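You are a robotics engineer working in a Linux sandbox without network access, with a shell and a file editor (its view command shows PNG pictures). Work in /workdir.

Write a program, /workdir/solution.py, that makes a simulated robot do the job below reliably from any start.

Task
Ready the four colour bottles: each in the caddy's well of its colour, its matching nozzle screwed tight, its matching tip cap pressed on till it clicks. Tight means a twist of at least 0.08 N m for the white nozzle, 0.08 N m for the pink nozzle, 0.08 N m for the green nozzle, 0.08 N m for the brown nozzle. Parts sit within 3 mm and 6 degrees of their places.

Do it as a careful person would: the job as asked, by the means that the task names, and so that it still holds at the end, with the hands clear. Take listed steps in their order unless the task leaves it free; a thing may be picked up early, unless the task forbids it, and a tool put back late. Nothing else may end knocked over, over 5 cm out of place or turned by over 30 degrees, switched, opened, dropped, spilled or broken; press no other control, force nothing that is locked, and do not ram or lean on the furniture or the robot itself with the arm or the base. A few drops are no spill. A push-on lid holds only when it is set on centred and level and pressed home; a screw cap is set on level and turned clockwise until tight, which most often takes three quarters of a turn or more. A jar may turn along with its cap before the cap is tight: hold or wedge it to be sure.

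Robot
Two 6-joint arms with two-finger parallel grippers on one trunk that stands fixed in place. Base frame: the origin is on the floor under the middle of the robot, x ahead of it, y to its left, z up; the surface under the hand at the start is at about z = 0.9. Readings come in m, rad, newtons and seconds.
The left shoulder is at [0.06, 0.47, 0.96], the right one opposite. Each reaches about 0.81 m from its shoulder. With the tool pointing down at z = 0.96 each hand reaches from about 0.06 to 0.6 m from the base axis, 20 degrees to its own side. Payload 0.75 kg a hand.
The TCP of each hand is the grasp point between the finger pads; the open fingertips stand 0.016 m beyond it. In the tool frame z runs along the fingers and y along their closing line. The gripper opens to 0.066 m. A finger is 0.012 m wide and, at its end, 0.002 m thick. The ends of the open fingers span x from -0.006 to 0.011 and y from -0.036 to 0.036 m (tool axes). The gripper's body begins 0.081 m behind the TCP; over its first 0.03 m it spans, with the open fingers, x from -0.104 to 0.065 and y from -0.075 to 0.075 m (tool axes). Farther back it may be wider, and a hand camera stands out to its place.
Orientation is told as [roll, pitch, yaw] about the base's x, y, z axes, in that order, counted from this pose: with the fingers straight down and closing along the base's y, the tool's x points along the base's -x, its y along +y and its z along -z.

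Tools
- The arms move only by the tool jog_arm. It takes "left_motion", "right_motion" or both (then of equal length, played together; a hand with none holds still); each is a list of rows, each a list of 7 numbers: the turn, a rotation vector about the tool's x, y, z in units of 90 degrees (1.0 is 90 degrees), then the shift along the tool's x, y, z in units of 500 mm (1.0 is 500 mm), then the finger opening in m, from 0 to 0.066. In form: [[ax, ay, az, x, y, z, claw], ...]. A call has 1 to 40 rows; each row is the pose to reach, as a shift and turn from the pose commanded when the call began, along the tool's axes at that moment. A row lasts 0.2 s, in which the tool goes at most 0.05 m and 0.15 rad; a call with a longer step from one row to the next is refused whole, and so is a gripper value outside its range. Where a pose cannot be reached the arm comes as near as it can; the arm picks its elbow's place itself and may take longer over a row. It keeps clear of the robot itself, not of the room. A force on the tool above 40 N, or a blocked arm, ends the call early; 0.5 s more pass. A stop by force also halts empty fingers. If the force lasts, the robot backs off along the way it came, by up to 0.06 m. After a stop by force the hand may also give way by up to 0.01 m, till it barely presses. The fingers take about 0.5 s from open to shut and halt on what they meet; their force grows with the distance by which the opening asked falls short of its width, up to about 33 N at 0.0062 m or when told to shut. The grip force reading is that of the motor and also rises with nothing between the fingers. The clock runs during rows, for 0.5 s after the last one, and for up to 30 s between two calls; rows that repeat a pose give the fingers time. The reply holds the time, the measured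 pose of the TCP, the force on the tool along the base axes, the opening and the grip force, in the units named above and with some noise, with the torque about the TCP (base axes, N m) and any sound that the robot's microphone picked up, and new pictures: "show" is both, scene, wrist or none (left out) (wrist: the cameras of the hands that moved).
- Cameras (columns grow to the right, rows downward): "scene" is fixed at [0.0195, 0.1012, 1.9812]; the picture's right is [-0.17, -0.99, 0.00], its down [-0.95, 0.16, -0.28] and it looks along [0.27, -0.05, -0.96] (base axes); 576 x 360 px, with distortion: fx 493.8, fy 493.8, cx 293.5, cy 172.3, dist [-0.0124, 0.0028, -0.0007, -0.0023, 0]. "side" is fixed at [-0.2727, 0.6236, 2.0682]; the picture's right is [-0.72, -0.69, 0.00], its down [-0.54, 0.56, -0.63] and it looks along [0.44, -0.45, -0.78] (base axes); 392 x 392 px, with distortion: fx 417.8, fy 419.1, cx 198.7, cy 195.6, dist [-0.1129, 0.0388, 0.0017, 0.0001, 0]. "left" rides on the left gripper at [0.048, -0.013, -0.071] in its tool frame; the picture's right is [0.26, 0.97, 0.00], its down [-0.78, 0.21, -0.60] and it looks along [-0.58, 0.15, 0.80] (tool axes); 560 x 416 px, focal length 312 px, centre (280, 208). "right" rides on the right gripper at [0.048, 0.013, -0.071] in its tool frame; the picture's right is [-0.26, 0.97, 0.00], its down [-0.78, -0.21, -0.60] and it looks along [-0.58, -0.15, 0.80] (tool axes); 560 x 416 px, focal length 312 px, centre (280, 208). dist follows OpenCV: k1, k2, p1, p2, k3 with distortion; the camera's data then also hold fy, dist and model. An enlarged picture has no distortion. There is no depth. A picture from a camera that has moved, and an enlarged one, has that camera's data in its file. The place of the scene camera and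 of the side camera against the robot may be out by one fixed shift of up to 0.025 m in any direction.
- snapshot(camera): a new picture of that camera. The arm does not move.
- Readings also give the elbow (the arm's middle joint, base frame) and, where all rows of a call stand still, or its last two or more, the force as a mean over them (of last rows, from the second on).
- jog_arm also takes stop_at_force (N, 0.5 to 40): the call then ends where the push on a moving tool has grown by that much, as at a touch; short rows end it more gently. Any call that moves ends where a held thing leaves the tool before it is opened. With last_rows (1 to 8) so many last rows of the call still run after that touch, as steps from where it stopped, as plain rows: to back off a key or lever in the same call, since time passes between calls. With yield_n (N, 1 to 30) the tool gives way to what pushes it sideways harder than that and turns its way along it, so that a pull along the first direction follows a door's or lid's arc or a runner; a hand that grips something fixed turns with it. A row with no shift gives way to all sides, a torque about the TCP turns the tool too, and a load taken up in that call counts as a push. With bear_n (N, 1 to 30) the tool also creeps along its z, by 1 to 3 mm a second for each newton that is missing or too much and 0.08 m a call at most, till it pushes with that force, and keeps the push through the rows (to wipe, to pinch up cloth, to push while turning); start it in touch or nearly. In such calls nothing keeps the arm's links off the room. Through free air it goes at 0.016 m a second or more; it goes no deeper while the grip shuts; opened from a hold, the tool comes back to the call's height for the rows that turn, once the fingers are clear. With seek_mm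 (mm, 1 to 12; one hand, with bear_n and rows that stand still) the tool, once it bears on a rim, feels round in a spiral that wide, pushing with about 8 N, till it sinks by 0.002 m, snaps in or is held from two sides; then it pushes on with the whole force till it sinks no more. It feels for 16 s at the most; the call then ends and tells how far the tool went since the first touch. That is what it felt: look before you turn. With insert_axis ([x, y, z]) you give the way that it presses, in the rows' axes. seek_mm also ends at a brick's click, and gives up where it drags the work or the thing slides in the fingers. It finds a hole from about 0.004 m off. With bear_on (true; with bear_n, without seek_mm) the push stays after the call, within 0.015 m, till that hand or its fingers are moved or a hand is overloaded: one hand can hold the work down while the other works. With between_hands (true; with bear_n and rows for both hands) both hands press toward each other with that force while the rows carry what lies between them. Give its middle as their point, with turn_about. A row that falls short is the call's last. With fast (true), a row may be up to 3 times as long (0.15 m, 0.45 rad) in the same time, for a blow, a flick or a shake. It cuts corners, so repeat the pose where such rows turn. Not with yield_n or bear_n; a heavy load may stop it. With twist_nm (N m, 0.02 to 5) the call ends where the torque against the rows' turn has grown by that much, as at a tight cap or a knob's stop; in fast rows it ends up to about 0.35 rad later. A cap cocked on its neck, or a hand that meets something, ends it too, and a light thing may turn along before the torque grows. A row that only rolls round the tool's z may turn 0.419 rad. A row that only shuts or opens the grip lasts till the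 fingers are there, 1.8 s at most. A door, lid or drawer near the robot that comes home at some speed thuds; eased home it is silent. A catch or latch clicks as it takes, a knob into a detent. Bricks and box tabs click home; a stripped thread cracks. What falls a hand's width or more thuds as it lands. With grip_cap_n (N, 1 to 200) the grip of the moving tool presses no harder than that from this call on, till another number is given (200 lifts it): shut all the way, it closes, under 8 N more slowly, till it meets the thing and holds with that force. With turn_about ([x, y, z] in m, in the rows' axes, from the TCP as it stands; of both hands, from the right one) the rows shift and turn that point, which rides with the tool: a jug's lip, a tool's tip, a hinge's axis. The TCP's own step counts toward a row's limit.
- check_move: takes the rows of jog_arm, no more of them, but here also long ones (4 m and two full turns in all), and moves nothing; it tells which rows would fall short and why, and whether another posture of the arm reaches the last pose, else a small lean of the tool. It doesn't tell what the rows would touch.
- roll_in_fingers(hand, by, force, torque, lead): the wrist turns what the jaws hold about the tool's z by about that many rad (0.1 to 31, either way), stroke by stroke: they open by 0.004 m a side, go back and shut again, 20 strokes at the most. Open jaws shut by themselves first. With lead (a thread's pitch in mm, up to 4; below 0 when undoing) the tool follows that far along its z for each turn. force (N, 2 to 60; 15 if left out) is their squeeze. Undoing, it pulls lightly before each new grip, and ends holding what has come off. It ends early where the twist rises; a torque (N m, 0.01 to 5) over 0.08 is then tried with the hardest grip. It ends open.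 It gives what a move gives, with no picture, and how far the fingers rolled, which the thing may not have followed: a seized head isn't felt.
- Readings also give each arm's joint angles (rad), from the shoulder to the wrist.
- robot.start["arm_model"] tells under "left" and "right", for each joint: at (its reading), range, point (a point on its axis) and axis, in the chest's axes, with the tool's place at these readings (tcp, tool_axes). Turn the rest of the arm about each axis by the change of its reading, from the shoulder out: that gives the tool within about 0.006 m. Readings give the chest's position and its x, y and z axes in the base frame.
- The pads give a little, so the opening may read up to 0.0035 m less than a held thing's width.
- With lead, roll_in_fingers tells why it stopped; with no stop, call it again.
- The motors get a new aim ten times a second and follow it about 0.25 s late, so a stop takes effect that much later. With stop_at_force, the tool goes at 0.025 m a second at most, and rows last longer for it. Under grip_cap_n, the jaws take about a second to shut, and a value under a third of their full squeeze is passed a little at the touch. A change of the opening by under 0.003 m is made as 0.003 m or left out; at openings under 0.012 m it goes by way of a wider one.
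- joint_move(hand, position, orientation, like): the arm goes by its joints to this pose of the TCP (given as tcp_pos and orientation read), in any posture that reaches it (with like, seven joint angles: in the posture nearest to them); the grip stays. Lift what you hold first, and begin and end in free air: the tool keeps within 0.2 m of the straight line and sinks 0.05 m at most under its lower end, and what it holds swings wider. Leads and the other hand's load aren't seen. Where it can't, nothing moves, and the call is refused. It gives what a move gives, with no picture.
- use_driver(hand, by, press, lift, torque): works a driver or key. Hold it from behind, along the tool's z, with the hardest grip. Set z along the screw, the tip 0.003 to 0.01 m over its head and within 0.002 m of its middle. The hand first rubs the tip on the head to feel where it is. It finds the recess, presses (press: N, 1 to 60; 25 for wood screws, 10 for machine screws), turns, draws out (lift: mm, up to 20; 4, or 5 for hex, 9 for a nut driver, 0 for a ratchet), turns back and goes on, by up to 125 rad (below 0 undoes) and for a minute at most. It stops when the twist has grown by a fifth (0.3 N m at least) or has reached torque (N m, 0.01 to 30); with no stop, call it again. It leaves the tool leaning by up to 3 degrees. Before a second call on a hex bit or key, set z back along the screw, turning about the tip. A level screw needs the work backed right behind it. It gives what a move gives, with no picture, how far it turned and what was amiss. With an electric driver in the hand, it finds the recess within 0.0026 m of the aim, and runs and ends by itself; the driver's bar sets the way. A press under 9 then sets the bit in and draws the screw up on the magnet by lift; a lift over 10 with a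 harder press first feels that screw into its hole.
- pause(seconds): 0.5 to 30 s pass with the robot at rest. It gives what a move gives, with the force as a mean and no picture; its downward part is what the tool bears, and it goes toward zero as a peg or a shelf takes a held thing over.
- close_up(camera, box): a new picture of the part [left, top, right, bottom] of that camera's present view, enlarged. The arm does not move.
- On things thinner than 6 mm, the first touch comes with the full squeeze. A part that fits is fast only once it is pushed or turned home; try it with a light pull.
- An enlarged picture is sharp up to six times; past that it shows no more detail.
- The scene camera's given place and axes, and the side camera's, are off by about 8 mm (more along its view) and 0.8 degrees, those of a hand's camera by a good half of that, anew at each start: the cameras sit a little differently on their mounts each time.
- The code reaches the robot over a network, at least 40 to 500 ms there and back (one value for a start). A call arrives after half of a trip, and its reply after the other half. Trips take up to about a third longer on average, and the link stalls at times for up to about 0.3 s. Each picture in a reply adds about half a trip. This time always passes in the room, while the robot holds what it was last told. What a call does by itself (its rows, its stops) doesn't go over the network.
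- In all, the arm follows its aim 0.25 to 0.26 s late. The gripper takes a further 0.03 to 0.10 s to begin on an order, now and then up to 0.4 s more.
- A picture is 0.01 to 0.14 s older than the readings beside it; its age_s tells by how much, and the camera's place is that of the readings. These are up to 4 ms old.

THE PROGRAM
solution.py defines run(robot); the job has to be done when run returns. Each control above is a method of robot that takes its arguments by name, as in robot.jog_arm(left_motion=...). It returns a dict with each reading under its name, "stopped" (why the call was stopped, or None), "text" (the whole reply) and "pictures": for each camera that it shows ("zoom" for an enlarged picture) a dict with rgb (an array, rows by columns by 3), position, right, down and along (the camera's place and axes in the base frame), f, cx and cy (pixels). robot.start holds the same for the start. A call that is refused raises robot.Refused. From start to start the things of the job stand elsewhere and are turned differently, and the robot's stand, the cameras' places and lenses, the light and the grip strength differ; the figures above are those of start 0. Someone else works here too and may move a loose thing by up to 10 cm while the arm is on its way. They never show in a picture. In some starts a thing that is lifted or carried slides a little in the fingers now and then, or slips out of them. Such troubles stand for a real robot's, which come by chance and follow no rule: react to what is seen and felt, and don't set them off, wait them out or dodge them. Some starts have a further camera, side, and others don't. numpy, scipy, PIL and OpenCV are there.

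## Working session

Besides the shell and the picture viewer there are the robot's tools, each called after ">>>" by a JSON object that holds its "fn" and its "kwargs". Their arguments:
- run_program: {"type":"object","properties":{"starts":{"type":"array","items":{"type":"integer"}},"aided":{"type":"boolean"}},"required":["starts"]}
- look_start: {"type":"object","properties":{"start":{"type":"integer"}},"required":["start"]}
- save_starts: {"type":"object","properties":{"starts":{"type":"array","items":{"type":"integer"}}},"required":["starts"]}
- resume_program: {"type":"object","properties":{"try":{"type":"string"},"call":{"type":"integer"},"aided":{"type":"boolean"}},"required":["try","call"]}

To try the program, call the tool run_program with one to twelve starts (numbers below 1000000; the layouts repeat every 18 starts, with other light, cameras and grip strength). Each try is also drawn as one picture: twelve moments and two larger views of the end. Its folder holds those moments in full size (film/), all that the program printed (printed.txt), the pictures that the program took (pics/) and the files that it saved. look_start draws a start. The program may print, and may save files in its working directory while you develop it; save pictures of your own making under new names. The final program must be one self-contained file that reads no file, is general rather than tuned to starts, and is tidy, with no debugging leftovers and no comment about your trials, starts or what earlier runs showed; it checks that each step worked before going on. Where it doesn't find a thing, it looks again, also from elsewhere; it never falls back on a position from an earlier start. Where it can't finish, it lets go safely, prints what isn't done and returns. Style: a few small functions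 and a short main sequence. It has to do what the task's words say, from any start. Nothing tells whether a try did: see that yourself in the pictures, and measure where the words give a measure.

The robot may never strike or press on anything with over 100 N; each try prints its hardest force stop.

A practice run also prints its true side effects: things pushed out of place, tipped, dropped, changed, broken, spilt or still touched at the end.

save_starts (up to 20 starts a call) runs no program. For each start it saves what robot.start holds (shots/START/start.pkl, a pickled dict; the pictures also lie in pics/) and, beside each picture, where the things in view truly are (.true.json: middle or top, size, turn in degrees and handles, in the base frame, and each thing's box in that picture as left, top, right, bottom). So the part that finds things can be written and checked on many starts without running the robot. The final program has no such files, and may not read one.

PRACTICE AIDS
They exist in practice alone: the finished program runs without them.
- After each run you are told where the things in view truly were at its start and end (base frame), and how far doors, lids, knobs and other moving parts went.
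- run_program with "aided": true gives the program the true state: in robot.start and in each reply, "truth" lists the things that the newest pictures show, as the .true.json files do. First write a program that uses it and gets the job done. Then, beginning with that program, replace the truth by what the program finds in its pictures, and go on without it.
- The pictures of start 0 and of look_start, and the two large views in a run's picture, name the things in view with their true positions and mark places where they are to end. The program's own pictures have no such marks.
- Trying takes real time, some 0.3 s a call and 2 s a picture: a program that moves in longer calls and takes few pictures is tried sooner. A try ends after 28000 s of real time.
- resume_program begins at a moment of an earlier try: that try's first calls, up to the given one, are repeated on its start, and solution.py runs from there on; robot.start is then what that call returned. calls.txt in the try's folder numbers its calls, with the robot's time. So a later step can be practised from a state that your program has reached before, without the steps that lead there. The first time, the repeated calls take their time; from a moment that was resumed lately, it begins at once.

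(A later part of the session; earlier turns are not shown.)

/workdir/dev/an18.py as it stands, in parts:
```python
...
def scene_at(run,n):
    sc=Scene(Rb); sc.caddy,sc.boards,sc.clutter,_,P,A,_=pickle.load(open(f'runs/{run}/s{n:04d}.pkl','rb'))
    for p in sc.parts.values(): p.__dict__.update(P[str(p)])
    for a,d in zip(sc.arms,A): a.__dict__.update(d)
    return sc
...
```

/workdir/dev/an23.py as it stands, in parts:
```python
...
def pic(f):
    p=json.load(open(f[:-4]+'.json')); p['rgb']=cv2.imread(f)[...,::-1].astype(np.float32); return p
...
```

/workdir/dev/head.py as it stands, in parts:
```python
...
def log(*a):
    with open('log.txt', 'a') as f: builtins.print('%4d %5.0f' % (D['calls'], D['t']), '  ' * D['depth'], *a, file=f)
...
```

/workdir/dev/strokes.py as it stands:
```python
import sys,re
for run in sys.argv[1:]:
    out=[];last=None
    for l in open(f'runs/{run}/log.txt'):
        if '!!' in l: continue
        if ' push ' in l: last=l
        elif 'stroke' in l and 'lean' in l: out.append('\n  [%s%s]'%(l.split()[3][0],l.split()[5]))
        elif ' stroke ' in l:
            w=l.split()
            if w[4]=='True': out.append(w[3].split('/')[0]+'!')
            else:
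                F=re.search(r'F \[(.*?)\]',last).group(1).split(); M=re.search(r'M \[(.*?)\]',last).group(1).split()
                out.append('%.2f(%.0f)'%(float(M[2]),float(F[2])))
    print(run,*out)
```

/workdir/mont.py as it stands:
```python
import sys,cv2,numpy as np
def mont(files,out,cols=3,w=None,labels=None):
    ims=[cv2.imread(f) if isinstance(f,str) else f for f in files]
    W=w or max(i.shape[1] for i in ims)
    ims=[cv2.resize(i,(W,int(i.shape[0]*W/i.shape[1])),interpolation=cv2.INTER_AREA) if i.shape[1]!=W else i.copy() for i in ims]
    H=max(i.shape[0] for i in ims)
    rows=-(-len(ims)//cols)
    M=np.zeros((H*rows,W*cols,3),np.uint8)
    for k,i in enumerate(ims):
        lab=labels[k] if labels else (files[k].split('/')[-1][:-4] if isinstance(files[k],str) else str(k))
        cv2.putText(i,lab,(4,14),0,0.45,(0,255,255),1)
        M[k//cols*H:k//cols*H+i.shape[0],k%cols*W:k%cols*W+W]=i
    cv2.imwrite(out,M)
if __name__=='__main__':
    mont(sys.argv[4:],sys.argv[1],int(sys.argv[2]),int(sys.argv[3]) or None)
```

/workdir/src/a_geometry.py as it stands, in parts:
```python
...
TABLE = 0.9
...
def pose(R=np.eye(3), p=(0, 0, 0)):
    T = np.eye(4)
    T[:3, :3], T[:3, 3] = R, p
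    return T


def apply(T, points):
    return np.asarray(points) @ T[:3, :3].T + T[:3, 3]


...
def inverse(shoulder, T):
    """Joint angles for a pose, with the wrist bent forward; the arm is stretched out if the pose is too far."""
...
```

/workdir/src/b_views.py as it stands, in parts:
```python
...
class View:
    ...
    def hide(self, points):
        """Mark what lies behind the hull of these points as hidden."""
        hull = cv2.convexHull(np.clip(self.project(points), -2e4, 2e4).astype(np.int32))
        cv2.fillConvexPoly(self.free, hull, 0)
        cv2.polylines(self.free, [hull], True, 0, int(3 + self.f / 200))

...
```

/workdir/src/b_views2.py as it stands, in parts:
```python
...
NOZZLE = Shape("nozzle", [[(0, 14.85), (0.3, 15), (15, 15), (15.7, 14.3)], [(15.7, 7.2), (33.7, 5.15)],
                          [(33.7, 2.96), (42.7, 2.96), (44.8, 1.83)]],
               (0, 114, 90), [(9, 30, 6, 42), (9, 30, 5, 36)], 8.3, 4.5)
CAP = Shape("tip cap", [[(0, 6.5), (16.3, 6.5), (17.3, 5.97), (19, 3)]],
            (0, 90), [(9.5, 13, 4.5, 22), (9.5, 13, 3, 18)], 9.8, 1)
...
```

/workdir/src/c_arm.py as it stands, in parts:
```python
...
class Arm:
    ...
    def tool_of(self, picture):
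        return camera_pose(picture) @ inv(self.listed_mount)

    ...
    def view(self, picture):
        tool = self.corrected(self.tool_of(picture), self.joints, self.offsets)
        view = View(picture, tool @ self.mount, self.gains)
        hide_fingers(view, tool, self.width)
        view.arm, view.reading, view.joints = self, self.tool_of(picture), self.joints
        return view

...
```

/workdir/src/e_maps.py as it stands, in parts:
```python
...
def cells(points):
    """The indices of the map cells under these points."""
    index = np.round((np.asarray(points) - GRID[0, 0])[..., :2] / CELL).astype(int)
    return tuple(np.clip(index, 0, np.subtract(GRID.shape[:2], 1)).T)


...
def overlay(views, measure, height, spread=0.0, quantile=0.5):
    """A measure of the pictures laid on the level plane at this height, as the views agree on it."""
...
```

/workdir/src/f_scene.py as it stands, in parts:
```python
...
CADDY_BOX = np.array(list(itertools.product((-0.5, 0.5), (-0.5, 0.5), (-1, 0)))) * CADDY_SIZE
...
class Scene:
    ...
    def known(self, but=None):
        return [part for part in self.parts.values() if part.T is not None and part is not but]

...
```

```bash
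cd /workdir && cat > ev.sh <<'EOF'
#!/bin/bash
# ev.sh run [from] [to] [width]: events of a log
grep -v "torque grew\|heard: snap" runs/$1/log.txt | awk -v a=${2:-0} -v b=${3:-99999} '$1>=a && $1<=b && (/PRINT|!!|##|INJECT|caddy|saved| plan |Trace|Error/) && !/stroke/' | sed 's/; the commanded pose.*//; s/  */ /g' | cut -c1-${4:-130}
EOF
chmod +x ev.sh; ./ev.sh 053_start0 | grep -v "saved.*True\| plan .*None" ; echo; ./ev.sh 053_start4 0 700| grep -v "saved.*True"
```

```text
 122 286 caddy (283, 293, array([-0.8, -0.1, -0.4])) 
 133 313 INJECT drop brown bottle mid
 134 314 !! jog_arm None heard: thud
 136 317 PRINT the held thing left the tool
 144 334 caddy (280, 292, array([-0.2, -0.2, -0. ])) 
 196 441 caddy (263, 272, array([-0.7, -0.1, -0.3])) 
 226 507 caddy (229, 239, array([-0.4, -0. , -0.2])) 
 251 560 caddy (192, 200, array([-0.5, -0.1, -0.3])) 
 351 776 INJECT drop green nozzle hover
 354 781 PRINT the held thing left the tool
 356 783 ## MOVED green bottle [0.392, -0.043, 0.972] -> [0.392, -0.044, 0.995] tilt 0
 358 790 ## MOVED green bottle [0.392, -0.044, 0.995] -> [0.333, -0.197, 0.97] tilt 23
 359 791 ## MOVED green bottle [0.333, -0.197, 0.97] -> [0.346, -0.201, 0.969] tilt 31
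 359 791 !! jog_arm stopped in row 5 (right hand): the force on the tool passed its limit at 53 N (the readings are from after the
 359 791 PRINT the right arm was stopped in row 5 (right hand): the force on the tool passed its limit at 53 N (the readings are f
 361 794 ## MOVED green bottle [0.345, -0.202, 0.969] -> [0.355, -0.199, 0.968] tilt 35
 362 795 ## MOVED green bottle [0.355, -0.199, 0.968] -> [0.384, -0.23, 0.931] tilt 90
 369 817 PRINT the green nozzle does not sit in its place
 414 928 ## MOVED green bottle [0.384, -0.23, 0.93] -> [0.382, -0.231, 0.954] tilt 90
 416 934 ## MOVED green bottle [0.382, -0.231, 0.954] -> [0.39, -0.212, 1.045] tilt 41
 417 938 ## MOVED green bottle [0.39, -0.212, 1.045] -> [0.397, -0.042, 1.0] tilt 8
 419 940 ## MOVED green bottle [0.397, -0.042, 1.0] -> [0.391, -0.044, 0.996] tilt 1
 424 947 ## MOVED green bottle [0.392, -0.042, 0.991] -> [0.393, -0.042, 0.976] tilt 1
 425 949 ## MOVED green bottle [0.393, -0.042, 0.976] -> [0.392, -0.042, 0.983] tilt 1
 426 950 ## MOVED green bottle [0.392, -0.042, 0.983] -> [0.392, -0.042, 0.972] tilt 0
 605 1328 PRINT the pink nozzle is not tight yet
 627 1362 ## MOVED pink bottle [0.399, 0.027, 0.977] -> [0.388, 0.021, 0.987] tilt 13
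 666 1451 ## MOVED pink bottle [0.389, 0.021, 0.987] -> [0.398, 0.025, 0.971] tilt 0
 666 1451 ## MOVED pink nozzle [0.376, 0.016, 1.055] -> [0.398, 0.025, 1.041] tilt 0
 768 1650 INJECT drop pink tip cap hover
 769 1652 !! jog_arm None heard: thud | stops so far: 1, the hardest at 53 N
 771 1655 PRINT the held thing left the tool
 785 1691 PRINT the pink tip cap does not sit in its place
 823 1779 PRINT there is no way to move the pink tip cap
 823 1779 == saved ready_cap pink tip cap False
 847 1832 PRINT there is no way to move the pink tip cap
 847 1832 PRINT there is no way to move the pink tip cap
 847 1832 PRINT there is no way to move the pink tip cap
 847 1832 == saved ready_cap pink tip cap False
 847 1832 PRINT there is no way to move the pink tip cap
 847 1832 PRINT there is no way to move the pink tip cap
 847 1832 PRINT there is no way to move the pink tip cap
 847 1832 == saved ready_cap pink tip cap False
 851 1859 PRINT Not done: pink tip cap

 0 0 PLAN {'pink bottle': 'mid', 'green bottle': 'caddy', 'brown nozzle': 'hover', 'green tip cap': 'mid'}
 121 288 caddy (262, 278, array([0.2, 0.3, 0. ])) 
 121 288 plan brown bottle left lean 30 roll 0 None
 145 337 caddy (234, 253, array([ 0.1, 0.1, -0. ])) 
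 145 337 plan green bottle left lean 15 roll 0 None
 154 356 INJECT caddy belief
 209 441 PRINT the green bottle does not go into its place
 224 469 caddy (223, 236, array([-78.4, 41. , -54.1])) FOLLOWED [ 0. 0. -150.9 40.1 -49.9 0. ]
 226 475 plan green bottle left lean 15 roll 0 None
 247 513 caddy (223, 240, array([ 0.8, 0. , -0.2])) 
 247 513 plan pink bottle left lean 0 roll 1 None
 257 534 INJECT drop pink bottle mid
 258 536 !! jog_arm None heard: thud
 260 539 PRINT the held thing left the tool
 266 547 caddy (205, 216, array([1.8, 0.1, 0. ])) 
 270 554 PRINT the left hand cannot look at [0.23 0.41 0.9 ]
 273 561 caddy (202, 216, array([ 1.2, -0.1, 0. ])) 
 277 569 PRINT the left hand cannot look at [0.23 0.41 0.9 ]
 277 569 == saved ready_bottle pink bottle False
 280 576 caddy (200, 214, array([1. , 0.1, 0.2])) 
 280 576 plan white bottle left lean 0 roll 1 None
 303 624 caddy (193, 208, array([1.8, 0. , 0.5])) 
 307 631 caddy (191, 208, array([2. , 0.1, 0.2])) 
 311 640 PRINT the left hand cannot look at [0.24 0.41 0.9 ]
 314 648 caddy (179, 189, array([ 1.8, -0.1, 0.4])) 
 353 729 PRINT the left hand cannot look at [0.24 0.41 0.9 ]
 355 732 caddy (197, 212, array([1.3, 0. , 0.3])) 
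 359 740 PRINT the left hand cannot look at [0.24 0.41 0.9 ]
 359 740 == saved ready_bottle pink bottle False
 362 748 caddy (177, 187, array([1. , 0.1, 0.6])) 
 368 761 plan pink bottle left lean 45 roll 0 None
 374 775 PRINT the fingers missed the pink bottle
 380 785 caddy (194, 203, array([ 0.6, 0. , -0.1])) 
 380 785 PRINT the left hand cannot look at [0.23 0.42 0.9 ]
 382 788 caddy (192, 203, array([ 0.7, -0. , -0. ])) 
 382 788 PRINT the left hand cannot look at [0.23 0.42 0.9 ]
 382 788 == saved ready_bottle pink bottle False
 382 788 plan brown nozzle right lean 30 roll 0 None
 387 806 PRINT the brown nozzle is no longer where it was
 393 816 plan brown nozzle right lean 30 roll 0 None
 405 842 INJECT drop brown nozzle hover
 408 847 PRINT the held thing left the tool
 410 849 ## MOVED brown bottle [0.359, 0.016, 0.972] -> [0.357, 0.016, 0.999] tilt 0
 412 855 ## MOVED colour caddy [0.37, 0.117, 0.921] -> [0.303, -0.031, 1.045] tilt 97
 412 855 ## MOVED white bottle [0.394, 0.217, 0.971] -> [0.356, -0.067, 1.137] tilt 102
 412 855 ## MOVED pink bottle [0.202, 0.429, 0.917] -> [1.086, 0.525, 0.023] tilt 90
 412 855 ## MOVED green bottle [0.371, 0.083, 0.971] -> [0.344, -0.056, 1.001] tilt 102
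 412 855 ## MOVED brown bottle [0.357, 0.016, 0.999] -> [0.336, -0.101, 0.933] tilt 82
 412 855 ## MOVED white nozzle [0.395, -0.21, 0.93] -> [0.397, -0.218, 0.93] tilt 0
 412 855 ## MOVED white tip cap [0.315, -0.16, 0.917] -> [0.317, -0.168, 0.917] tilt 0
 412 855 ## MOVED green tip cap [0.377, -0.271, 0.914] -> [0.378, -0.279, 0.915] tilt 90
 412 855 ## MOVED brown tip cap [0.31, -0.192, 0.914] -> [0.314, -0.21, 0.914] tilt 90
 412 855 ## MOVED nozzle board [0.355, -0.185, 0.907] -> [0.357, -0.193, 0.907] tilt 0
 412 855 !! jog_arm None heard: thud, thud
 413 856 ## MOVED white bottle [0.356, -0.067, 1.137] -> [0.37, -0.079, 1.127] tilt 108
 413 856 ## MOVED pink bottle [1.086, 0.525, 0.023] -> [1.25, 0.594, 0.023] tilt 90
 413 856 ## MOVED green bottle [0.344, -0.056, 1.001] -> [0.348, -0.06, 0.991] tilt 111
 413 856 PRINT the brown nozzle slipped out of the fingers
 414 857 ## MOVED pink bottle [1.25, 0.594, 0.023] -> [1.368, 0.643, 0.023] tilt 90
 414 857 ## MOVED green bottle [0.348, -0.06, 0.991] -> [0.398, -0.004, 0.923] tilt 90
 415 858 ## MOVED white bottle [0.373, -0.08, 1.124] -> [0.385, -0.074, 1.087] tilt 141
 415 858 ## MOVED pink bottle [1.368, 0.643, 0.023] -> [1.397, 0.655, 0.023] tilt 90
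 415 858 ## MOVED green bottle [0.398, -0.004, 0.923] -> [0.413, 0.017, 0.923] tilt 90
 415 858 ## MOVED brown bottle [0.336, -0.102, 0.933] -> [0.341, -0.1, 0.93] tilt 90
 416 860 ## MOVED colour caddy [0.305, -0.034, 1.045] -> [0.228, 0.03, 1.039] tilt 65
 416 860 ## MOVED white bottle [0.385, -0.074, 1.087] -> [0.344, -0.048, 0.941] tilt 73
 417 865 ## MOVED colour caddy [0.228, 0.03, 1.039] -> [0.135, 0.101, 0.892] tilt 18
 417 865 ## MOVED white bottle [0.344, -0.048, 0.941] -> [0.399, 0.0, 0.922] tilt 90
 417 865 ## MOVED green bottle [0.413, 0.017, 0.923] -> [0.43, 0.039, 0.923] tilt 90
 417 865 ## MOVED brown bottle [0.339, -0.105, 0.93] -> [0.346, -0.096, 0.93] tilt 89
 419 866 plan brown nozzle right lean 90 roll 0 None
 426 882 ## MOVED brown bottle [0.346, -0.096, 0.93] -> [0.345, -0.098, 0.953] tilt 89
 428 888 ## MOVED brown bottle [0.345, -0.098, 0.953] -> [0.245, -0.077, 1.043] tilt 80
 429 893 ## MOVED brown bottle [0.245, -0.077, 1.043] -> [0.334, 0.01, 1.035] tilt 4
 430 894 ## MOVED brown bottle [0.334, 0.01, 1.035] -> [0.358, 0.016, 1.004] tilt 1
 444 918 ## MOVED brown bottle [0.36, 0.017, 1.004] -> [0.353, 0.021, 1.004] tilt 1
 447 922 ## MOVED brown bottle [0.355, 0.017, 1.004] -> [0.363, 0.014, 1.004] tilt 1
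 459 942 ## MOVED brown bottle [0.36, 0.019, 1.004] -> [0.353, 0.024, 1.004] tilt 1
 460 944 ## MOVED brown bottle [0.353, 0.024, 1.004] -> [0.354, 0.017, 1.005] tilt 1
 462 946 ## MOVED brown bottle [0.354, 0.017, 1.005] -> [0.366, 0.014, 1.004] tilt 2
 492 995 ## MOVED brown bottle [0.357, 0.017, 1.004] -> [0.363, 0.014, 1.003] tilt 1
 503 1014 ## MOVED white bottle [0.402, 0.008, 0.922] -> [0.407, 0.013, 0.922] tilt 90
 503 1014 ## MOVED green bottle [0.432, 0.043, 0.922] -> [0.433, 0.053, 0.922] tilt 90
 503 1014 ## MOVED brown bottle [0.358, 0.019, 1.003] -> [0.364, 0.025, 1.0] tilt 11
 507 1019 ## MOVED brown bottle [0.359, 0.023, 1.002] -> [0.367, 0.023, 1.003] tilt 11
 533 1063 ## MOVED brown bottle [0.359, 0.025, 1.003] -> [0.354, 0.02, 1.004] tilt 2
 535 1065 ## MOVED brown bottle [0.354, 0.02, 1.004] -> [0.362, 0.017, 1.003] tilt 3
 547 1086 PRINT the brown nozzle does not go into its place
 547 1086 == saved ready_nozzle brown nozzle False
 549 1088 ## MOVED brown bottle [0.358, 0.021, 1.002] -> [0.353, 0.022, 1.011] tilt 7
 551 1095 ## MOVED brown bottle [0.353, 0.022, 1.011] -> [0.338, -0.083, 1.0] tilt 80
 552 1099 ## MOVED brown bottle [0.338, -0.083, 1.0] -> [0.435, -0.117, 0.965] tilt 112
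 554 1101 ## MOVED brown bottle [0.435, -0.117, 0.965] -> [0.437, -0.118, 0.959] tilt 114
 555 1103 ## MOVED brown bottle [0.437, -0.118, 0.959] -> [0.436, -0.118, 0.952] tilt 113
 561 1112 plan green nozzle right lean 45 roll 1 None
 595 1195 PRINT the green nozzle does not sit in its place
 606 1223 plan green nozzle right lean 90 roll 1 None
 629 1268 ## MOVED colour caddy [0.132, 0.1, 0.892] -> [0.119, 0.088, 0.89] tilt 20
 641 1302 PRINT the green nozzle does not sit in its place
 649 1319 plan green nozzle left lean 60 roll 1 None
 652 1329 PRINT the green nozzle is no longer where it was
 652 1329 == saved ready_nozzle green nozzle False
 652 1329 plan white nozzle right lean 0 roll 0 [ 0. 0. 1. 0.32 -0.12 0.908]
 657 1354 PRINT the white nozzle is no longer where it was
 659 1358 plan white nozzle right lean 0 roll 1 [ 0. 0. 1. 0.32 -0.12 0.908]
 678 1395 plan white nozzle left lean 30 roll 1 None
```

```bash
cd /workdir && awk '$1>=536 && $1<=672' runs/053_start0/log.txt | grep -v "torque grew" | sed 's/  */ /g' | cut -c1-165 | tail -42; python3 dev/strokes.py 053_start0 053_start10
```

```text
 536 1174 push [ -0. -3. -15.] off [-1.5 -2.4 -0.4] [ 0.2 -0.6 0. ] left p [ 403. 23.1 1042.5] F [-0.1 1.4 10.4] M [-0.01 -0.28 0.08] w 28.8
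 538 1177 stroke 15/15 False left p [ 403.5 23.4 1042.7] F [ 1.4 -1.4 -0.5] M [ 0.05 -0.04 -0.03] w 35.8
 545 1196 push [ -0. -3. -15.] off [-1.4 -2.1 0.7] [ 0. -0.3 0.1] left p [ 403.2 23.4 1042.7] F [ 1.5 1.4 12.3] M [ 0.05 -0.1 0.07] w 29.0
 547 1198 stroke 15/15 False left p [ 403.5 24.2 1043. ] F [-2.7 2.7 -1.6] M [ 0.01 -0.03 0.03] w 36.0
 554 1219 push [ -0. -3. -16.] off [-1.5 -1.9 1. ] [-0.2 -0.1 0.3] left p [ 403. 23.6 1042. ] F [ 0.7 3.1 13.4] M [ 0.04 -0.15 0.09] w 28.6
 556 1222 stroke 15/15 False left p [ 403.8 23.7 1042. ] F [ 1.7 -1.8 -0.4] M [ 0.04 -0.01 -0.05] w 35.7
 564 1240 stroke 8/15 True left p [ 399.9 24.2 1041.2] F [ 0.4 -1.6 -0.1] M [-0.02 0. -0.01] w 36.0
 570 1254 push [ -0. -4. -19.] off [-0.5 -0.7 -0.6] [-0.1 -0.6 0.5] left p [ 404. 24.8 1039.8] F [ 1.5 4.1 17.1] M [-0.02 -0.2 0.25] w 28.8
 572 1258 stroke 15/15 False left p [ 404.2 25.4 1040.8] F [ 0.4 -0.7 0.2] M [ 0.01 0.04 -0.05] w 35.8
 579 1275 push [ -0. -4. -21.] off [-1.7 -1.9 0.7] [-0. -0.8 0.7] left p [ 402.8 23.6 1041.2] F [ 2. 4.1 19.8] M [-0.1 -0.22 0.23] w 29.0
 581 1278 stroke 15/15 False left p [ 402.9 23.6 1041. ] F [ 0.6 -0.5 1.3] M [-0.02 0.01 0.01] w 36.0
 588 1295 push [ -0. -5. -23.] off [-1.1 -0.7 -0.9] [ 0.1 -0.5 0.6] left p [ 403.4 24.8 1039.5] F [ 0.7 5.9 20.6] M [-0.12 -0.23 0.3 ] w 28.8
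 590 1298 stroke 15/15 False left p [ 403.6 24.7 1039.2] F [ 0.9 -1. 0.2] M [-0.02 -0.05 -0.01] w 35.8
 597 1315 push [ -1. -5. -25.] off [-2.6 -1.6 0.2] [-0. -0.8 0.4] left p [ 401.9 23.9 1040.6] F [ 2.2 5.6 20.5] M [-0.07 -0.21 0.3 ] w 29.0
 599 1318 stroke 15/15 False left p [ 402.1 24.3 1041.1] F [ 0.2 -1.4 0.5] M [ 0. 0.08 -0.03] w 36.0
 605 1328 observe pink nozzle share 0.99 moved [-0.2 -0.1 1.6] 0.5deg est-truth [ 4.1 -2.5 1.2] z1.0410 tilt 0/0
 605 1328 PRINT the pink nozzle is not tight yet
 605 1328 stroke left lean 30 118
 607 1332 observe pink nozzle share 0.96 moved [-0.2 -0.3 -0.6] 0.2deg est-truth [ 3.8 -2.8 0.7] z1.0410 tilt 0/1
 612 1341 closed in [0.1 0.7 0.3] left p [ 399.8 22.7 1040.7] F [ 1.3 -1.9 2. ] M [0.07 0.01 0.03] w 36.0
 617 1348 stroke 1/15 True left p [ 396.9 22.7 1040.5] F [-1.2 1.2 -1. ] M [-0.04 -0.02 -0.04] w 35.7
 623 1356 stroke 1/15 True left p [ 395.8 19.8 1041.8] F [ 0.2 -1.4 1.8] M [ 0.04 0.06 -0.03] w 35.7
 627 1362 ## MOVED pink bottle [0.399, 0.027, 0.977] -> [0.388, 0.021, 0.987] tilt 13
 628 1362 observe pink nozzle share 0.26 moved [-1.8 0.6 -1.4] 0.4deg est-truth [ 28.8 7.2 -13.4] z1.0540 tilt 13/0
 628 1362 == saved ready_nozzle pink nozzle True
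 628 1362 plan white nozzle right lean 45 roll 0 None
 633 1380 observe white nozzle share 0.96 moved [-0.7 0.6 1.3] 0.1deg est-truth [ 3.2 -2.2 1.8] z0.9300 tilt 0/0
 637 1388 closed in [-0. 0.6 -0.1] right p [ 394.6 -307.8 927.6] F [0. 0.9 0.1] M [-0.03 0.06 -0.02] w 42.0
 640 1390 hold white nozzle share 0.99 moved [ 0. -0.2 0.2] 0.8deg est-truth [ 3.2 -2. 1. ] z0.9580 tilt 1/1
 644 1403 hold white nozzle share 0.98 moved [-0.3 -0.3 0. ] 1.2deg est-truth [ 4.7 -2.9 -0.4] z1.0700 tilt 1/1
 647 1407 observe white bottle share 0.70 moved [-0.9 -0.4 -0.8] 0.2deg est-truth [ 5.2 -2.6 -0.3] z0.9710 tilt 0/0
 650 1413 lowered 1.1 off [ 0.4 -0.2 1.2] right p [ 409.1 85.3 1041.3] F [4.9 5.4 0.9] M [-0.05 -0.07 -0.01] w 29.0
 654 1417 observe white nozzle share 0.86 moved [-1.4 -2.2 1.4] 0.6deg est-truth [ 4.6 -3.8 0.7] z1.0450 tilt 0/1
 654 1417 stroke left lean 15 134
 659 1434 observe white nozzle share 0.94 moved [0.3 0.7 0.5] 0.3deg est-truth [ 4.9 -3.1 1.2] z1.0450 tilt 0/0
 663 1442 closed in [0.7 0.6 1.1] left p [ 409.5 89.5 1046.4] F [ 3.9 -4.6 2.5] M [ 0.06 -0.01 -0.03] w 35.7
 666 1451 ## MOVED pink bottle [0.389, 0.021, 0.987] -> [0.398, 0.025, 0.971] tilt 0
 666 1451 ## MOVED pink nozzle [0.376, 0.016, 1.055] -> [0.398, 0.025, 1.041] tilt 0
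 666 1451 push [ -0. -3. -15.] off [ 0. -0.7 0.4] [ 0.4 -0.6 0.3] left p [ 409. 88.3 1044.7] F [ 0.5 4.2 11.7] M [-0.01 -0.38 0.06] w 29.0
 668 1454 stroke 17/17 False left p [ 409.4 89.3 1046.3] F [-0.7 1. -0.7] M [-0.01 0.01 -0.06] w 36.0
053_start0 
  [r0] 0.04(12) 0.02(11) 0.02(14) 13! 1! 
  [r15] 0.06(10) 0.09(11) 0.05(10) 0.07(13) 0.03(12) 6! 1! 
  [l30] 0.11(10) 0.08(10) 0.07(12) 0.09(13) 8! 0.25(17) 0.23(20) 0.30(21) 0.30(20) 
  [l30] 1! 1! 
  [l15] 0.06(12) 5! 0.08(16) 0.10(16) 12! 2!
053_start10 
  [r0] 0.06(12) 0.06(11) 0.06(13) 15! 1! 
  [r15] 0.03(10) 0.09(11) 0.06(10) 0.05(10) 0.02(12) 8! 1! 
  [l30] 0.09(10) 0.11(9) 0.09(8) 0.09(11) 0.09(10) 0.10(9) 10! 0! 
  [l30] 0.08(8) 0.06(11) 0.09(12) 0.08(13) 8! 0.30(18) 0.31(19) 0.32(21) 0.32(22) 
  [l30] 0.27(20) 0! 0!
```

```bash
cd /workdir && for s in 13 8 9 17; do echo "== $s"; ./ev.sh 053_start$s | grep -v "saved\| plan .*None\| caddy (\|MOVED" | awk '{k=$0; sub(/^ *[0-9]+ [0-9]+ /,"",k); if (k!=p) print; p=k}' | head -24; done;  awk '$1>=366 && $1<=375' runs/053_start4/log.txt | sed 's/  */ /g' | cut -c1-165
```

```text
== 13
 126 294 INJECT drop brown bottle tilt
 129 299 PRINT the held thing left the tool
 187 409 !! jog_arm stopped in row 3 (left hand): the held thing left the tool
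 187 409 PRINT the left arm was stopped in row 3 (left hand): the held thing left the tool
 253 540 INJECT drop white bottle mid
 254 541 !! jog_arm None heard: thud
 256 544 PRINT the held thing left the tool
 274 579 PRINT the fingers missed the white bottle
 530 1130 plan white nozzle right lean 45 roll 0 [0. 0. 1. 0.34 0.16 0.9 ]
 566 1220 INJECT drop white nozzle mid
 567 1222 !! jog_arm None heard: thud
 569 1225 PRINT the held thing left the tool
 707 1558 PRINT the white nozzle was not found
1671 3920 PRINT the brown tip cap is no longer where it was
1690 3959 INJECT drop brown tip cap hover
1691 3961 !! jog_arm None heard: thud
1693 3964 PRINT the held thing left the tool
1704 3987 PRINT the brown tip cap does not sit in its place
1830 4262 PRINT Not done: white nozzle, white tip cap
== 8
 158 371 INJECT drop green bottle tilt
 159 373 !! jog_arm None heard: thud
 161 376 PRINT the held thing left the tool
 181 420 PRINT the fingers missed the green bottle
 236 551 INJECT drop pink bottle hover
 239 556 PRINT the held thing left the tool
 288 653 INJECT drop brown nozzle mid
 291 658 PRINT the held thing left the tool
 735 1586 INJECT drop white tip cap hover
 738 1591 PRINT the held thing left the tool
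 752 1628 PRINT the white tip cap does not sit in its place
 889 1950 PRINT the white tip cap was not found
1697 3832 PRINT Not done: white tip cap
== 9
 0 0 PLAN {'brown bottle': 'caddy', 'white nozzle': 'hover', 'green tip cap': 'strip'}
 124 324 INJECT caddy belief
 184 438 PRINT the brown bottle does not go into its place
 374 885 plan green nozzle right lean 105 roll 0 [-0.914 0. -0.407 0.36 -0.3 0.928]
 558 1362 INJECT drop white nozzle hover
 561 1368 PRINT the held thing left the tool
 566 1381 !! jog_arm stopped in row 12 (right hand): the force on the tool passed its limit at 51 N (the readings are from after t
 566 1381 PRINT the right arm was stopped in row 12 (right hand): the force on the tool passed its limit at 51 N (the readings are
 579 1416 PRINT the white nozzle does not sit in its place
 709 1767 PRINT the white nozzle was not found
1552 4030 INJECT drop green tip cap strip
1555 4036 PRINT the held thing left the tool
1666 4246 !! jog_arm None heard: thud | stops so far: 1, the hardest at 51 N
1704 4340 PRINT Not done: white nozzle, white tip cap
== 17
 203 449 INJECT drop white bottle tilt
 204 451 !! jog_arm None heard: thud
 206 454 PRINT the held thing left the tool
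 223 488 PRINT the fingers missed the white bottle
 434 906 PRINT the pink nozzle is no longer where it was
 450 946 INJECT drop pink nozzle strip
 453 951 PRINT the held thing left the tool
 553 1141 plan white nozzle right lean 0 roll 0 [0. 0. 1. 0.3 0. 0.9]
 557 1163 PRINT the white nozzle is no longer where it was
 562 1169 plan white nozzle right lean 0 roll 0 [0. 0. 1. 0.3 0. 0.9]
 658 1374 !! jog_arm stopped in row 10 (right hand): the held thing left the tool
 661 1383 INJECT drop brown tip cap strip
 664 1388 PRINT the held thing left the tool
 804 1686 PRINT the brown tip cap was not found
1016 2157 INJECT drop white tip cap strip
1019 2162 PRINT the held thing left the tool
1194 2534 PRINT the brown tip cap was not found
1902 4121 PRINT Not done: brown tip cap
 368 761 (askew 0.50)
 368 761 inspect bottle pink share 0.70 moved [-15.4 5.4 -37.5] 76.3deg est-truth [ 29.6 -13.6 4. ] z0.9180 tilt 106/76
 368 761 plan pink bottle left lean 45 roll 0 None
 370 768 observe pink bottle share 0.66 moved [-1.6 -0.1 2.6] 0.3deg est-truth [ 28. -13.7 6.6] z0.9180 tilt 106/76
 373 773 closed in [ 0.3 -0.1 -0.8] left p [281.3 383. 943.6] F [ 3.7 -1. -0.5] M [ 0.01 0.03 -0.02] w 33.8
 374 775 PRINT the fingers missed the pink bottle
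```

```bash
cd /workdir && p() { awk -v a=$2 -v b=$3 '$1>=a && $1<=b' runs/053_start$1/log.txt | sed 's/  */ /g' | cut -c1-150; echo; }; p 13 260 290; p 8 165 183; p 17 212 225;  p 13 567 707 | cut -c1-60; p 8 738 889 | cut -c1-60
```

```text
 262 553 caddy (177, 186, array([-0.2, -0.3, 0.2])) 
 264 559 inspect bottle white share 0.43 moved [-35.5 1.9 -35.2] 90.3deg 
 267 561 inspect bottle white share 0.65 moved [-18.1 1.2 -35.6] 90.0deg est-truth [18.4 4.9 -0.5] z0.9310 tilt 90/90
 267 561 plan white bottle left lean 75 roll 1 None
 270 572 observe white bottle share 0.65 moved [ 1.3 -0.6 0.1] 0.6deg est-truth [19.6 4.3 -0.4] z0.9310 tilt 90/89
 273 578 closed in [-0.5 0.7 0.5] left p [412.1 297.8 941.5] F [ 3.3 -2.8 0. ] M [0.01 0.01 0.02] w 34.1
 274 579 PRINT the fingers missed the white bottle
 279 588 caddy (157, 171, array([-0.1, -0.2, -0.2])) 
 281 593 inspect bottle white share 0.87 moved [-22.9 1.9 -36. ] 89.6deg est-truth [-3.1 6.1 -0.1] z0.9310 tilt 90/90
 281 593 plan white bottle left lean 30 roll 1 None
 285 607 observe white bottle share 1.00 moved [-0.1 -0.6 -0.7] 0.6deg est-truth [-3.2 5.6 -0.9] z0.9310 tilt 90/90
 288 613 closed in [-0.5 1. -1.1] left p [275.8 307.6 936.2] F [-0.9 0.3 1.5] M [ 0.05 -0.01 0.04] w 34.1

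 170 393 caddy (238, 250, array([ 0. , -0. , -0.4])) 
 174 404 inspect bottle green share 0.74 moved [ 28.3 -0.5 -34.8] 90.1deg est-truth [-16.9 -4. -0.5] z0.9310 tilt 90/90
 174 404 plan green bottle left lean 60 roll 1 None
 177 413 observe green bottle share 0.72 moved [-1.5 -0.1 1. ] 0.3deg est-truth [-18.4 -4.1 0.6] z0.9310 tilt 90/90
 180 418 closed in [ 0.3 -0. -0.8] left p [329.1 280.3 940.8] F [-0.2 -1.2 0.3] M [0.09 0.05 0.02] w 34.0
 181 420 PRINT the fingers missed the green bottle

 212 462 caddy (160, 186, array([ 1.1, 0.1, -0.1])) 
 215 469 inspect bottle white share 0.75 moved [ 31.2 -0.4 -35.5] 89.7deg est-truth [-19.4 -2.3 -0.2] z0.9310 tilt 90/90
 215 469 plan white bottle left lean 30 roll 1 None
 218 480 observe white bottle share 0.97 moved [-0.9 -0.3 -0.4] 0.1deg est-truth [-20.3 -2.6 -0.6] z0.9310 tilt 90/90
 222 487 closed in [-0.9 0.6 -0.4] left p [342.3 298.9 937.4] F [-1.4 2. 1.7] M [ 0.06 -0.02 0.04] w 34.0
 223 488 PRINT the fingers missed the white bottle

 567 1222 !! jog_arm None heard: thud
 569 1225 PRINT the held thing left the tool
 575 1234 inspect nozzle white share 0.24 moved [-11.5 23.5 
 578 1240 inspect nozzle white share 0.22 moved [ 13.5 20. -
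 583 1254 inspect nozzle white share 0.24 moved [ 6.5 -9.2 -
 603 1312 inspect nozzle None share 0.33 moved [ -1.4 -22.2 
 605 1316 inspect nozzle None share 0.18 moved [20.1 19.5 -7
 608 1324 inspect nozzle white share 0.18 moved [ 11.9 -4.8 
 611 1331 inspect nozzle white share 0.14 moved [ 11. -22.6 
 613 1336 inspect nozzle None share 0.38 moved [ 22.6 -10.4 
 616 1344 inspect nozzle None share 0.29 moved [-4.8 5.7 0.1
 650 1415 inspect nozzle white share 0.19 moved [19.7 -0.8 -
 653 1424 inspect nozzle white share 0.32 moved [ 7.6 20.3 -
 657 1438 inspect nozzle white share 0.28 moved [-24. -9.5 -
 659 1442 inspect nozzle white share 0.25 moved [-17.2 20.1 
 662 1450 inspect nozzle white share 0.21 moved [ 20.9 9.8 -
 696 1528 inspect nozzle white share 0.19 moved [-10.1 -22.3
 699 1536 inspect nozzle white share 0.27 moved [ 23.3 22.6 
 702 1546 inspect nozzle white share 0.29 moved [-14.3 -9.9 
 704 1550 inspect nozzle white share 0.24 moved [-23. -21. -
 707 1558 inspect nozzle white share 0.24 moved [-21.4 -23. 
 707 1558 PRINT the white nozzle was not found

 738 1591 PRINT the held thing left the tool
 747 1613 observe white tip cap share 0.35 moved [ 0.3 -0.7 
 752 1628 observe white tip cap share 0.18 moved [0.1 1. 0. 
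 752 1628 PRINT the white tip cap does not sit in its place
 757 1644 inspect tip cap white share 0.38 moved [-12.1 -9. 
 763 1658 inspect tip cap white share 0.38 moved [14.5 14.9 
 765 1660 inspect tip cap white share 0.31 moved [ 11.1 -10.
 786 1721 inspect tip cap white share 0.33 moved [-10.3 -8.9
 788 1723 inspect tip cap white share 0.32 moved [-12.3 -10.
 790 1726 inspect tip cap white share 0.32 moved [-12. 11.3 
 793 1733 inspect tip cap white share 0.47 moved [-11.2 -13.
 797 1744 inspect tip cap white share 0.38 moved [ -7.2 -14.
 833 1824 inspect tip cap white share 0.30 moved [-13. -10.9
 835 1826 inspect tip cap white share 0.29 moved [ 9.1 -11.3
 837 1830 inspect tip cap white share 0.41 moved [ 3.3 2.5 -
 840 1838 inspect tip cap white share 0.32 moved [-11.5 -14.
 842 1841 inspect tip cap white share 0.29 moved [ -9.4 -13.
 878 1922 inspect tip cap white share 0.35 moved [ 3.4 -5. -
 881 1931 inspect tip cap white share 0.32 moved [13.7 12.1 
 884 1939 inspect tip cap white share 0.29 moved [10.2 -9.3 
 886 1942 inspect tip cap white share 0.42 moved [-15.4 -10.
 889 1950 inspect tip cap white share 0.32 moved [ 9.1 11.7 
 889 1950 PRINT the white tip cap was not found
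 889 1950 == saved ready_cap white tip cap False
```

```bash
cd /workdir && python3 mont.py v/m.png 4 420 runs/053_start13/d026[47]_*.jpg runs/053_start8/d017[47]_*.jpg runs/053_start17/d021[58]_*.jpg runs/053_start13/d057[58]_*.jpg runs/053_start13/d0583*.jpg runs/053_start13/d065[037]*.jpg; ls runs/053_start13/pics | awk -F_ '{print $1}' | uniq | tail -1
```

```text
999
```

View /workdir/v/m.png

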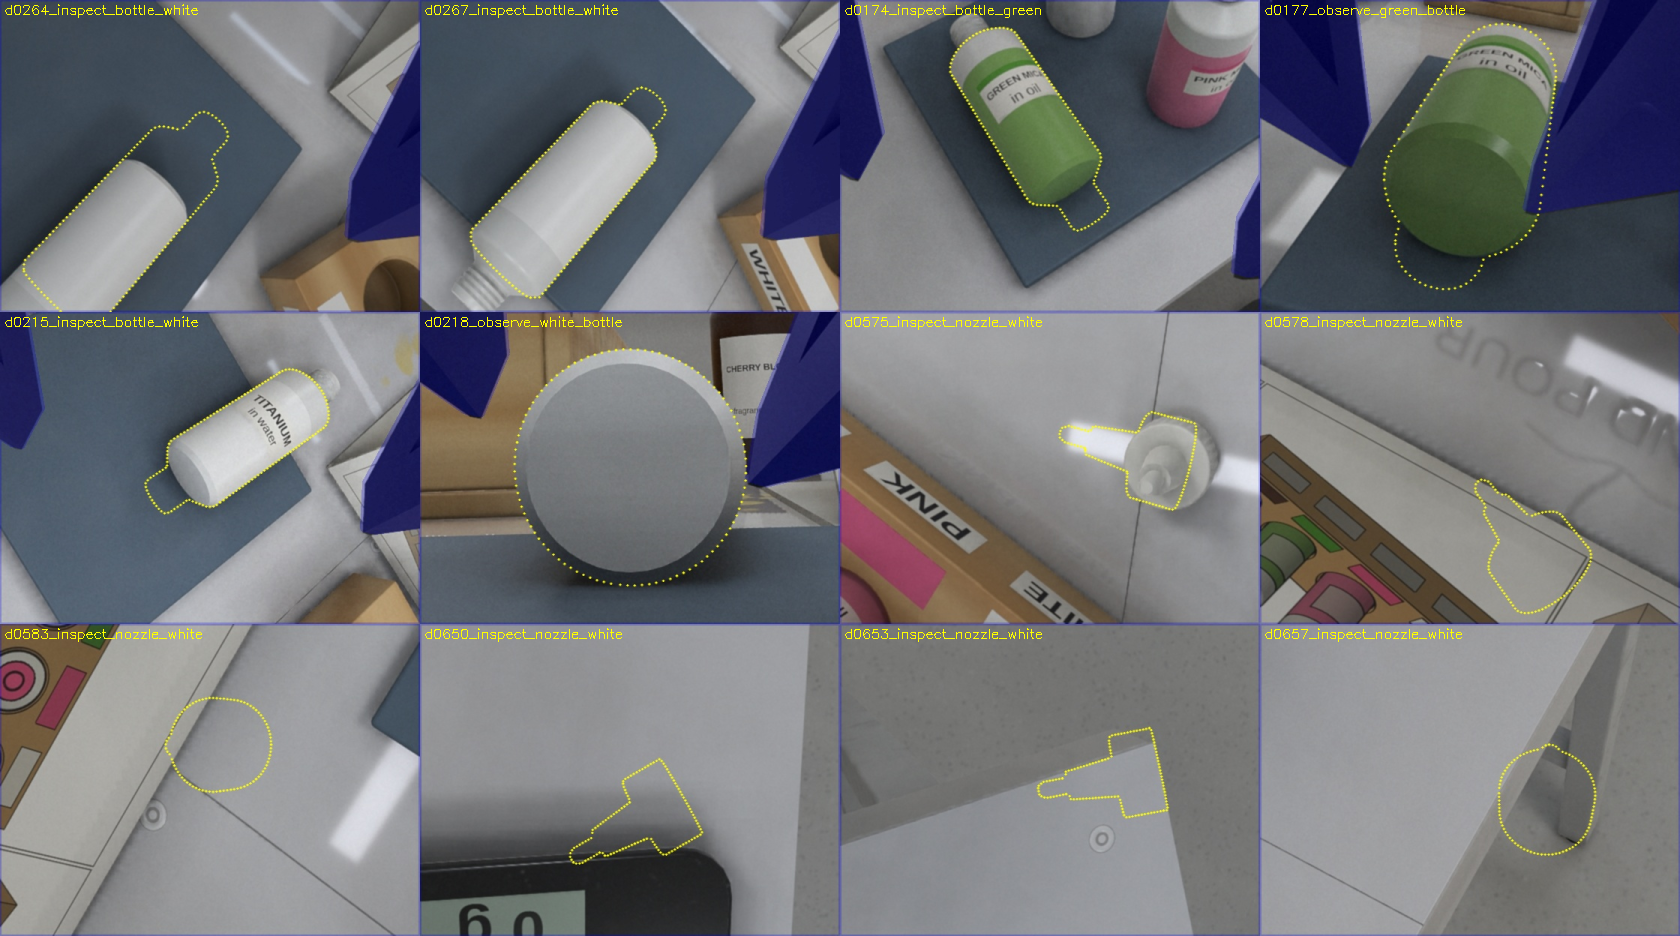

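```bash
cd /workdir && for s in 13 8 17; do grep snapshot runs/053_start$s/calls.txt | awk '{printf "%s ", $1}' | cut -c1-600; echo; ls runs/053_start$s/pics | grep -v zoom | grep png | sort -n | sed 's/_r.*/r/; s/_l.*/l/' | tr '\n' ' ' | cut -c1-750; echo; grep "saved" runs/053_start$s/log.txt | awk '{printf "%s ", $1}'; echo; done
```

```text
12 14 16 19 21 25 27 29 34 36 39 41 45 47 49 54 56 58 60 62 64 66 68 73 75 77 80 83 116 135 139 179 194 219 243 262 265 279 576 588 590 595 600 618 620 622 624 626 628 630 632 637 639 641 644 647 664 666 668 670 672 674 676 678 683 685 687 689 692 711 723 725 730 735 753 755 757 759 761 763 765 767 772 774 776 779 782 799 801 803 805 807 809 811 813 818 820 822 824 827 845 856 858 863 868 888 890 892 894 896 898 900 902 907 909 911 914 917 935 937 939 941 943 945 947 949 954 956 958 960 963 981 993 995 1000 1005 1027 1029 1031 1033 1035 1037 1039 1041 1046 1048 1050 1053 1056 1075 1077 1079 10

000l 000r 000_scene.png 000_side.png 007r 008r 010l 012l 016r 019r 021r 025r 028r 034r 037r 039r 046l 049l 053l 056l 062l 064l 067l 074r 076r 079r 081r 083r 086r 088r 091r 097l 099l 101l 105l 108l 147l 168l 172l 216l 233l 260l 286l 306l 309l 324l 635l 647l 649l 655r 660l 679r 681r 683r 685r 687r 689r 691r 693r 698l 700l 702l 705l 708l 726r 728r 730r 732r 734r 736r 738r 740r 746l 748l 750l 752l 755l 774l 787l 789l 794r 799l 818r 820r 822r 824r 826r 828r 830r 832r 837l 839l 841l 844l 847l 865r 867r 869r 871r 873r 875r 877r 879r 884l 886l 888l 891l 894l 912l 923l 925l 931r 936l 956r 958r 960r 962r 964r 966r 968r 970r 976l 978l 980l 983l 986l 1004r 1006r 1008r 1010r 1012r 1014r 1016r 1018r 1024l 1026l 1028l 1030l 1033l 1051l 1063l 1065l 1071r 1

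49 112 177 217 241 305 380 449 530 841 1255 1667 1704 1732 1759 1827 1830 
10 12 14 17 19 23 25 27 32 34 37 39 43 45 47 52 54 56 58 60 62 64 66 71 73 75 78 81 116 147 170 189 223 248 252 758 770 775 777 782 801 803 805 807 809 811 813 815 820 822 824 827 830 846 848 850 852 854 856 858 860 865 867 869 871 874 893 905 910 912 917 934 936 938 940 942 944 946 948 953 955 957 960 963 979 981 983 985 987 989 991 993 998 1000 1002 1004 1007 1025 1037 1042 1044 1049 1068 1070 1072 1074 1076 1078 1080 1082 1087 1089 1091 1094 1097 1114 1116 1118 1120 1122 1124 1126 1128 1133 1135 1137 1139 1142 1163 1174 1179 1181 1186 1205 1207 1209 1211 1213 1215 1217 1219 1224 1226 1228 1

000l 000r 000_scene.png 000_side.png 004r 005r 007l 009l 013r 016r 018r 022r 025r 031r 034r 036r 043l 046l 050l 053l 059l 061l 064l 071r 074r 076r 078r 081r 083r 085r 088r 094l 096l 098l 102l 105l 147r 181r 207r 227r 264r 291r 295r 821l 833l 838r 840r 845l 865r 867r 869r 871r 873r 875r 877r 879r 884l 886l 888l 892l 895l 911r 913r 915r 917r 919r 921r 923r 925r 930l 932l 934l 937l 940l 959l 971l 977r 979r 984l 1001r 1003r 1005r 1007r 1009r 1011r 1013r 1015r 1020l 1022l 1024l 1028l 1031l 1047r 1049r 1051r 1053r 1055r 1057r 1059r 1061r 1066l 1068l 1070l 1072l 1075l 1094l 1106l 1111r 1113r 1118l 1138r 1140r 1142r 1144r 1146r 1148r 1150r 1152r 1157l 1159l 1161l 1164l 1167l 1185r 1187r 1189r 1191r 1193r 1195r 1197r 1199r 1204l 1206l 1208l 1210l 12

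47 114 142 218 250 274 363 449 544 635 662 690 720 889 1292 1695 1697 
11 13 15 18 20 24 26 28 33 35 38 40 44 46 48 53 55 57 59 61 63 65 67 72 74 76 79 82 120 148 172 194 212 229 560 671 680 685 687 692 730 732 734 736 738 740 742 744 749 751 753 756 759 775 777 779 781 783 785 787 789 794 796 798 801 804 810 819 824 826 831 874 876 878 880 882 884 886 888 893 895 897 900 903 919 921 923 925 927 929 931 933 938 940 942 945 948 1061 1070 1075 1077 1082 1120 1122 1124 1126 1128 1130 1132 1134 1139 1141 1143 1146 1149 1165 1167 1169 1171 1173 1175 1177 1179 1184 1186 1188 1191 1194 1200 1209 1214 1216 1221 1259 1261 1263 1265 1267 1269 1271 1273 1278 1280 1282 1285 

000l 000r 000_scene.png 000_side.png 005r 007r 009l 010l 015r 018r 020r 024r 027r 033r 035r 038r 045l 048l 052l 055l 061l 063l 066l 073r 075r 078r 080r 082r 084r 087r 090r 096l 098l 100l 104l 107l 152l 183l 209l 233l 252l 271l 618r 732r 741l 746r 748r 754l 793r 795r 797r 799r 801r 803r 805r 807r 812l 814l 816l 819l 823l 839r 841r 843r 845r 847r 849r 851r 853r 858l 860l 862l 866l 869l 875r 884l 889r 891r 896l 941r 943r 945r 947r 949r 951r 953r 955r 960l 962l 964l 967l 970l 986r 988r 991r 993r 995r 997r 999r 1001r 1006l 1008l 1010l 1013l 1016l 1131r 1140l 1145r 1147r 1152l 1191r 1193r 1195r 1197r 1199r 1201r 1203r 1205r 1210l 1212l 1215l 1218l 1221l 1237r 1239r 1241r 1243r 1245r 1247r 1249r 1251r 1256l 1258l 1260l 1263l 1266l 1272r 1282l 1287

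48 116 146 170 192 265 338 429 553 646 948 976 1001 1055 1478 1899 1902 
```

```bash
cd /workdir && cat > dev/an31.py <<'EOF'
import sys; sys.path.insert(0,'/workdir/dev')
from an23 import *
def snaps(run):
    calls=[int(l.split()[0]) for l in open(f'runs/{run}/calls.txt') if 'snapshot' in l]
    files=sorted([f for f in glob.glob(f'runs/{run}/pics/*.png') if 'zoom' not in f and '000' not in os.path.basename(f)[:3]],key=lambda f:int(os.path.basename(f).split('_')[0]))
    return dict(zip(calls,files[len(files)-len(calls):]))
def view_of(sc,f,box=True):
    arm=sc.arms['left' in f]; p=pic(f); arm.joints=inverse(arm.shoulder,arm.tool_of(p)); arm.width=.066; v=arm.view(p)
    if box: v.hide(apply(sc.caddy,CADDY_BOX))
    return v
def views(sc,run,a,n,box=True):
    S=snaps(run); V=[view_of(sc,S[c],box) for c in sorted(S) if c>=a][:n] if 0 else [view_of(sc,S[c],box) for c in [c for c in sorted(S) if c>=a][:n]]
    for v in V:
        for o in sc.known(): o.shape.hide(v,o.T)
    return V
CASES=[('053_start13',112,54,841,618,13,NOZZLE,(.332,.194)),('053_start13',112,54,841,664,13,NOZZLE,(.332,.194)),('053_start13',112,54,841,576,1,NOZZLE,(.332,.194)),('053_start13',112,54,841,588,4,NOZZLE,(.332,.194)),
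       ('053_start8',114,52,889,801,13,CAP,(.523,-.014)),('053_start8',114,52,889,846,13,CAP,(.523,-.014)),('053_start8',114,52,889,758,1,CAP,(.523,-.014)),('053_start8',114,52,889,770,4,CAP,(.523,-.014))]
if __name__=='__main__':
  ims=[]
  for run,n0,a0,n1,a1,k,shape,true in CASES[::4]+CASES[3::4]:
    s0=scene_at(run,n0); old=views(s0,run,a0,13); sc=scene_at(run,n1); new=views(sc,run,a1,k)
    h=TABLE+min(shape.radius,.016)
    b=overlay(new,edginess,h,shape.radius/2); a=overlay(old,edginess,h,shape.radius/2+.004,.7)
    im=np.dstack([np.clip(a/.03,0,1),np.clip((b-a)/.015,0,1),np.clip(b/.03,0,1)])*255; im=im.astype(np.uint8).copy()
    i,j=cells([*true,0]); cv2.circle(im,(int(j),int(i)),18,(255,255,255),1); ims.append(im[::-1,::-1])
  cv2.imwrite('v/m.png',np.vstack([np.hstack(ims[:2]),np.hstack(ims[2:])]))
EOF
python3 dev/an31.py
```

```text
(no output)
```

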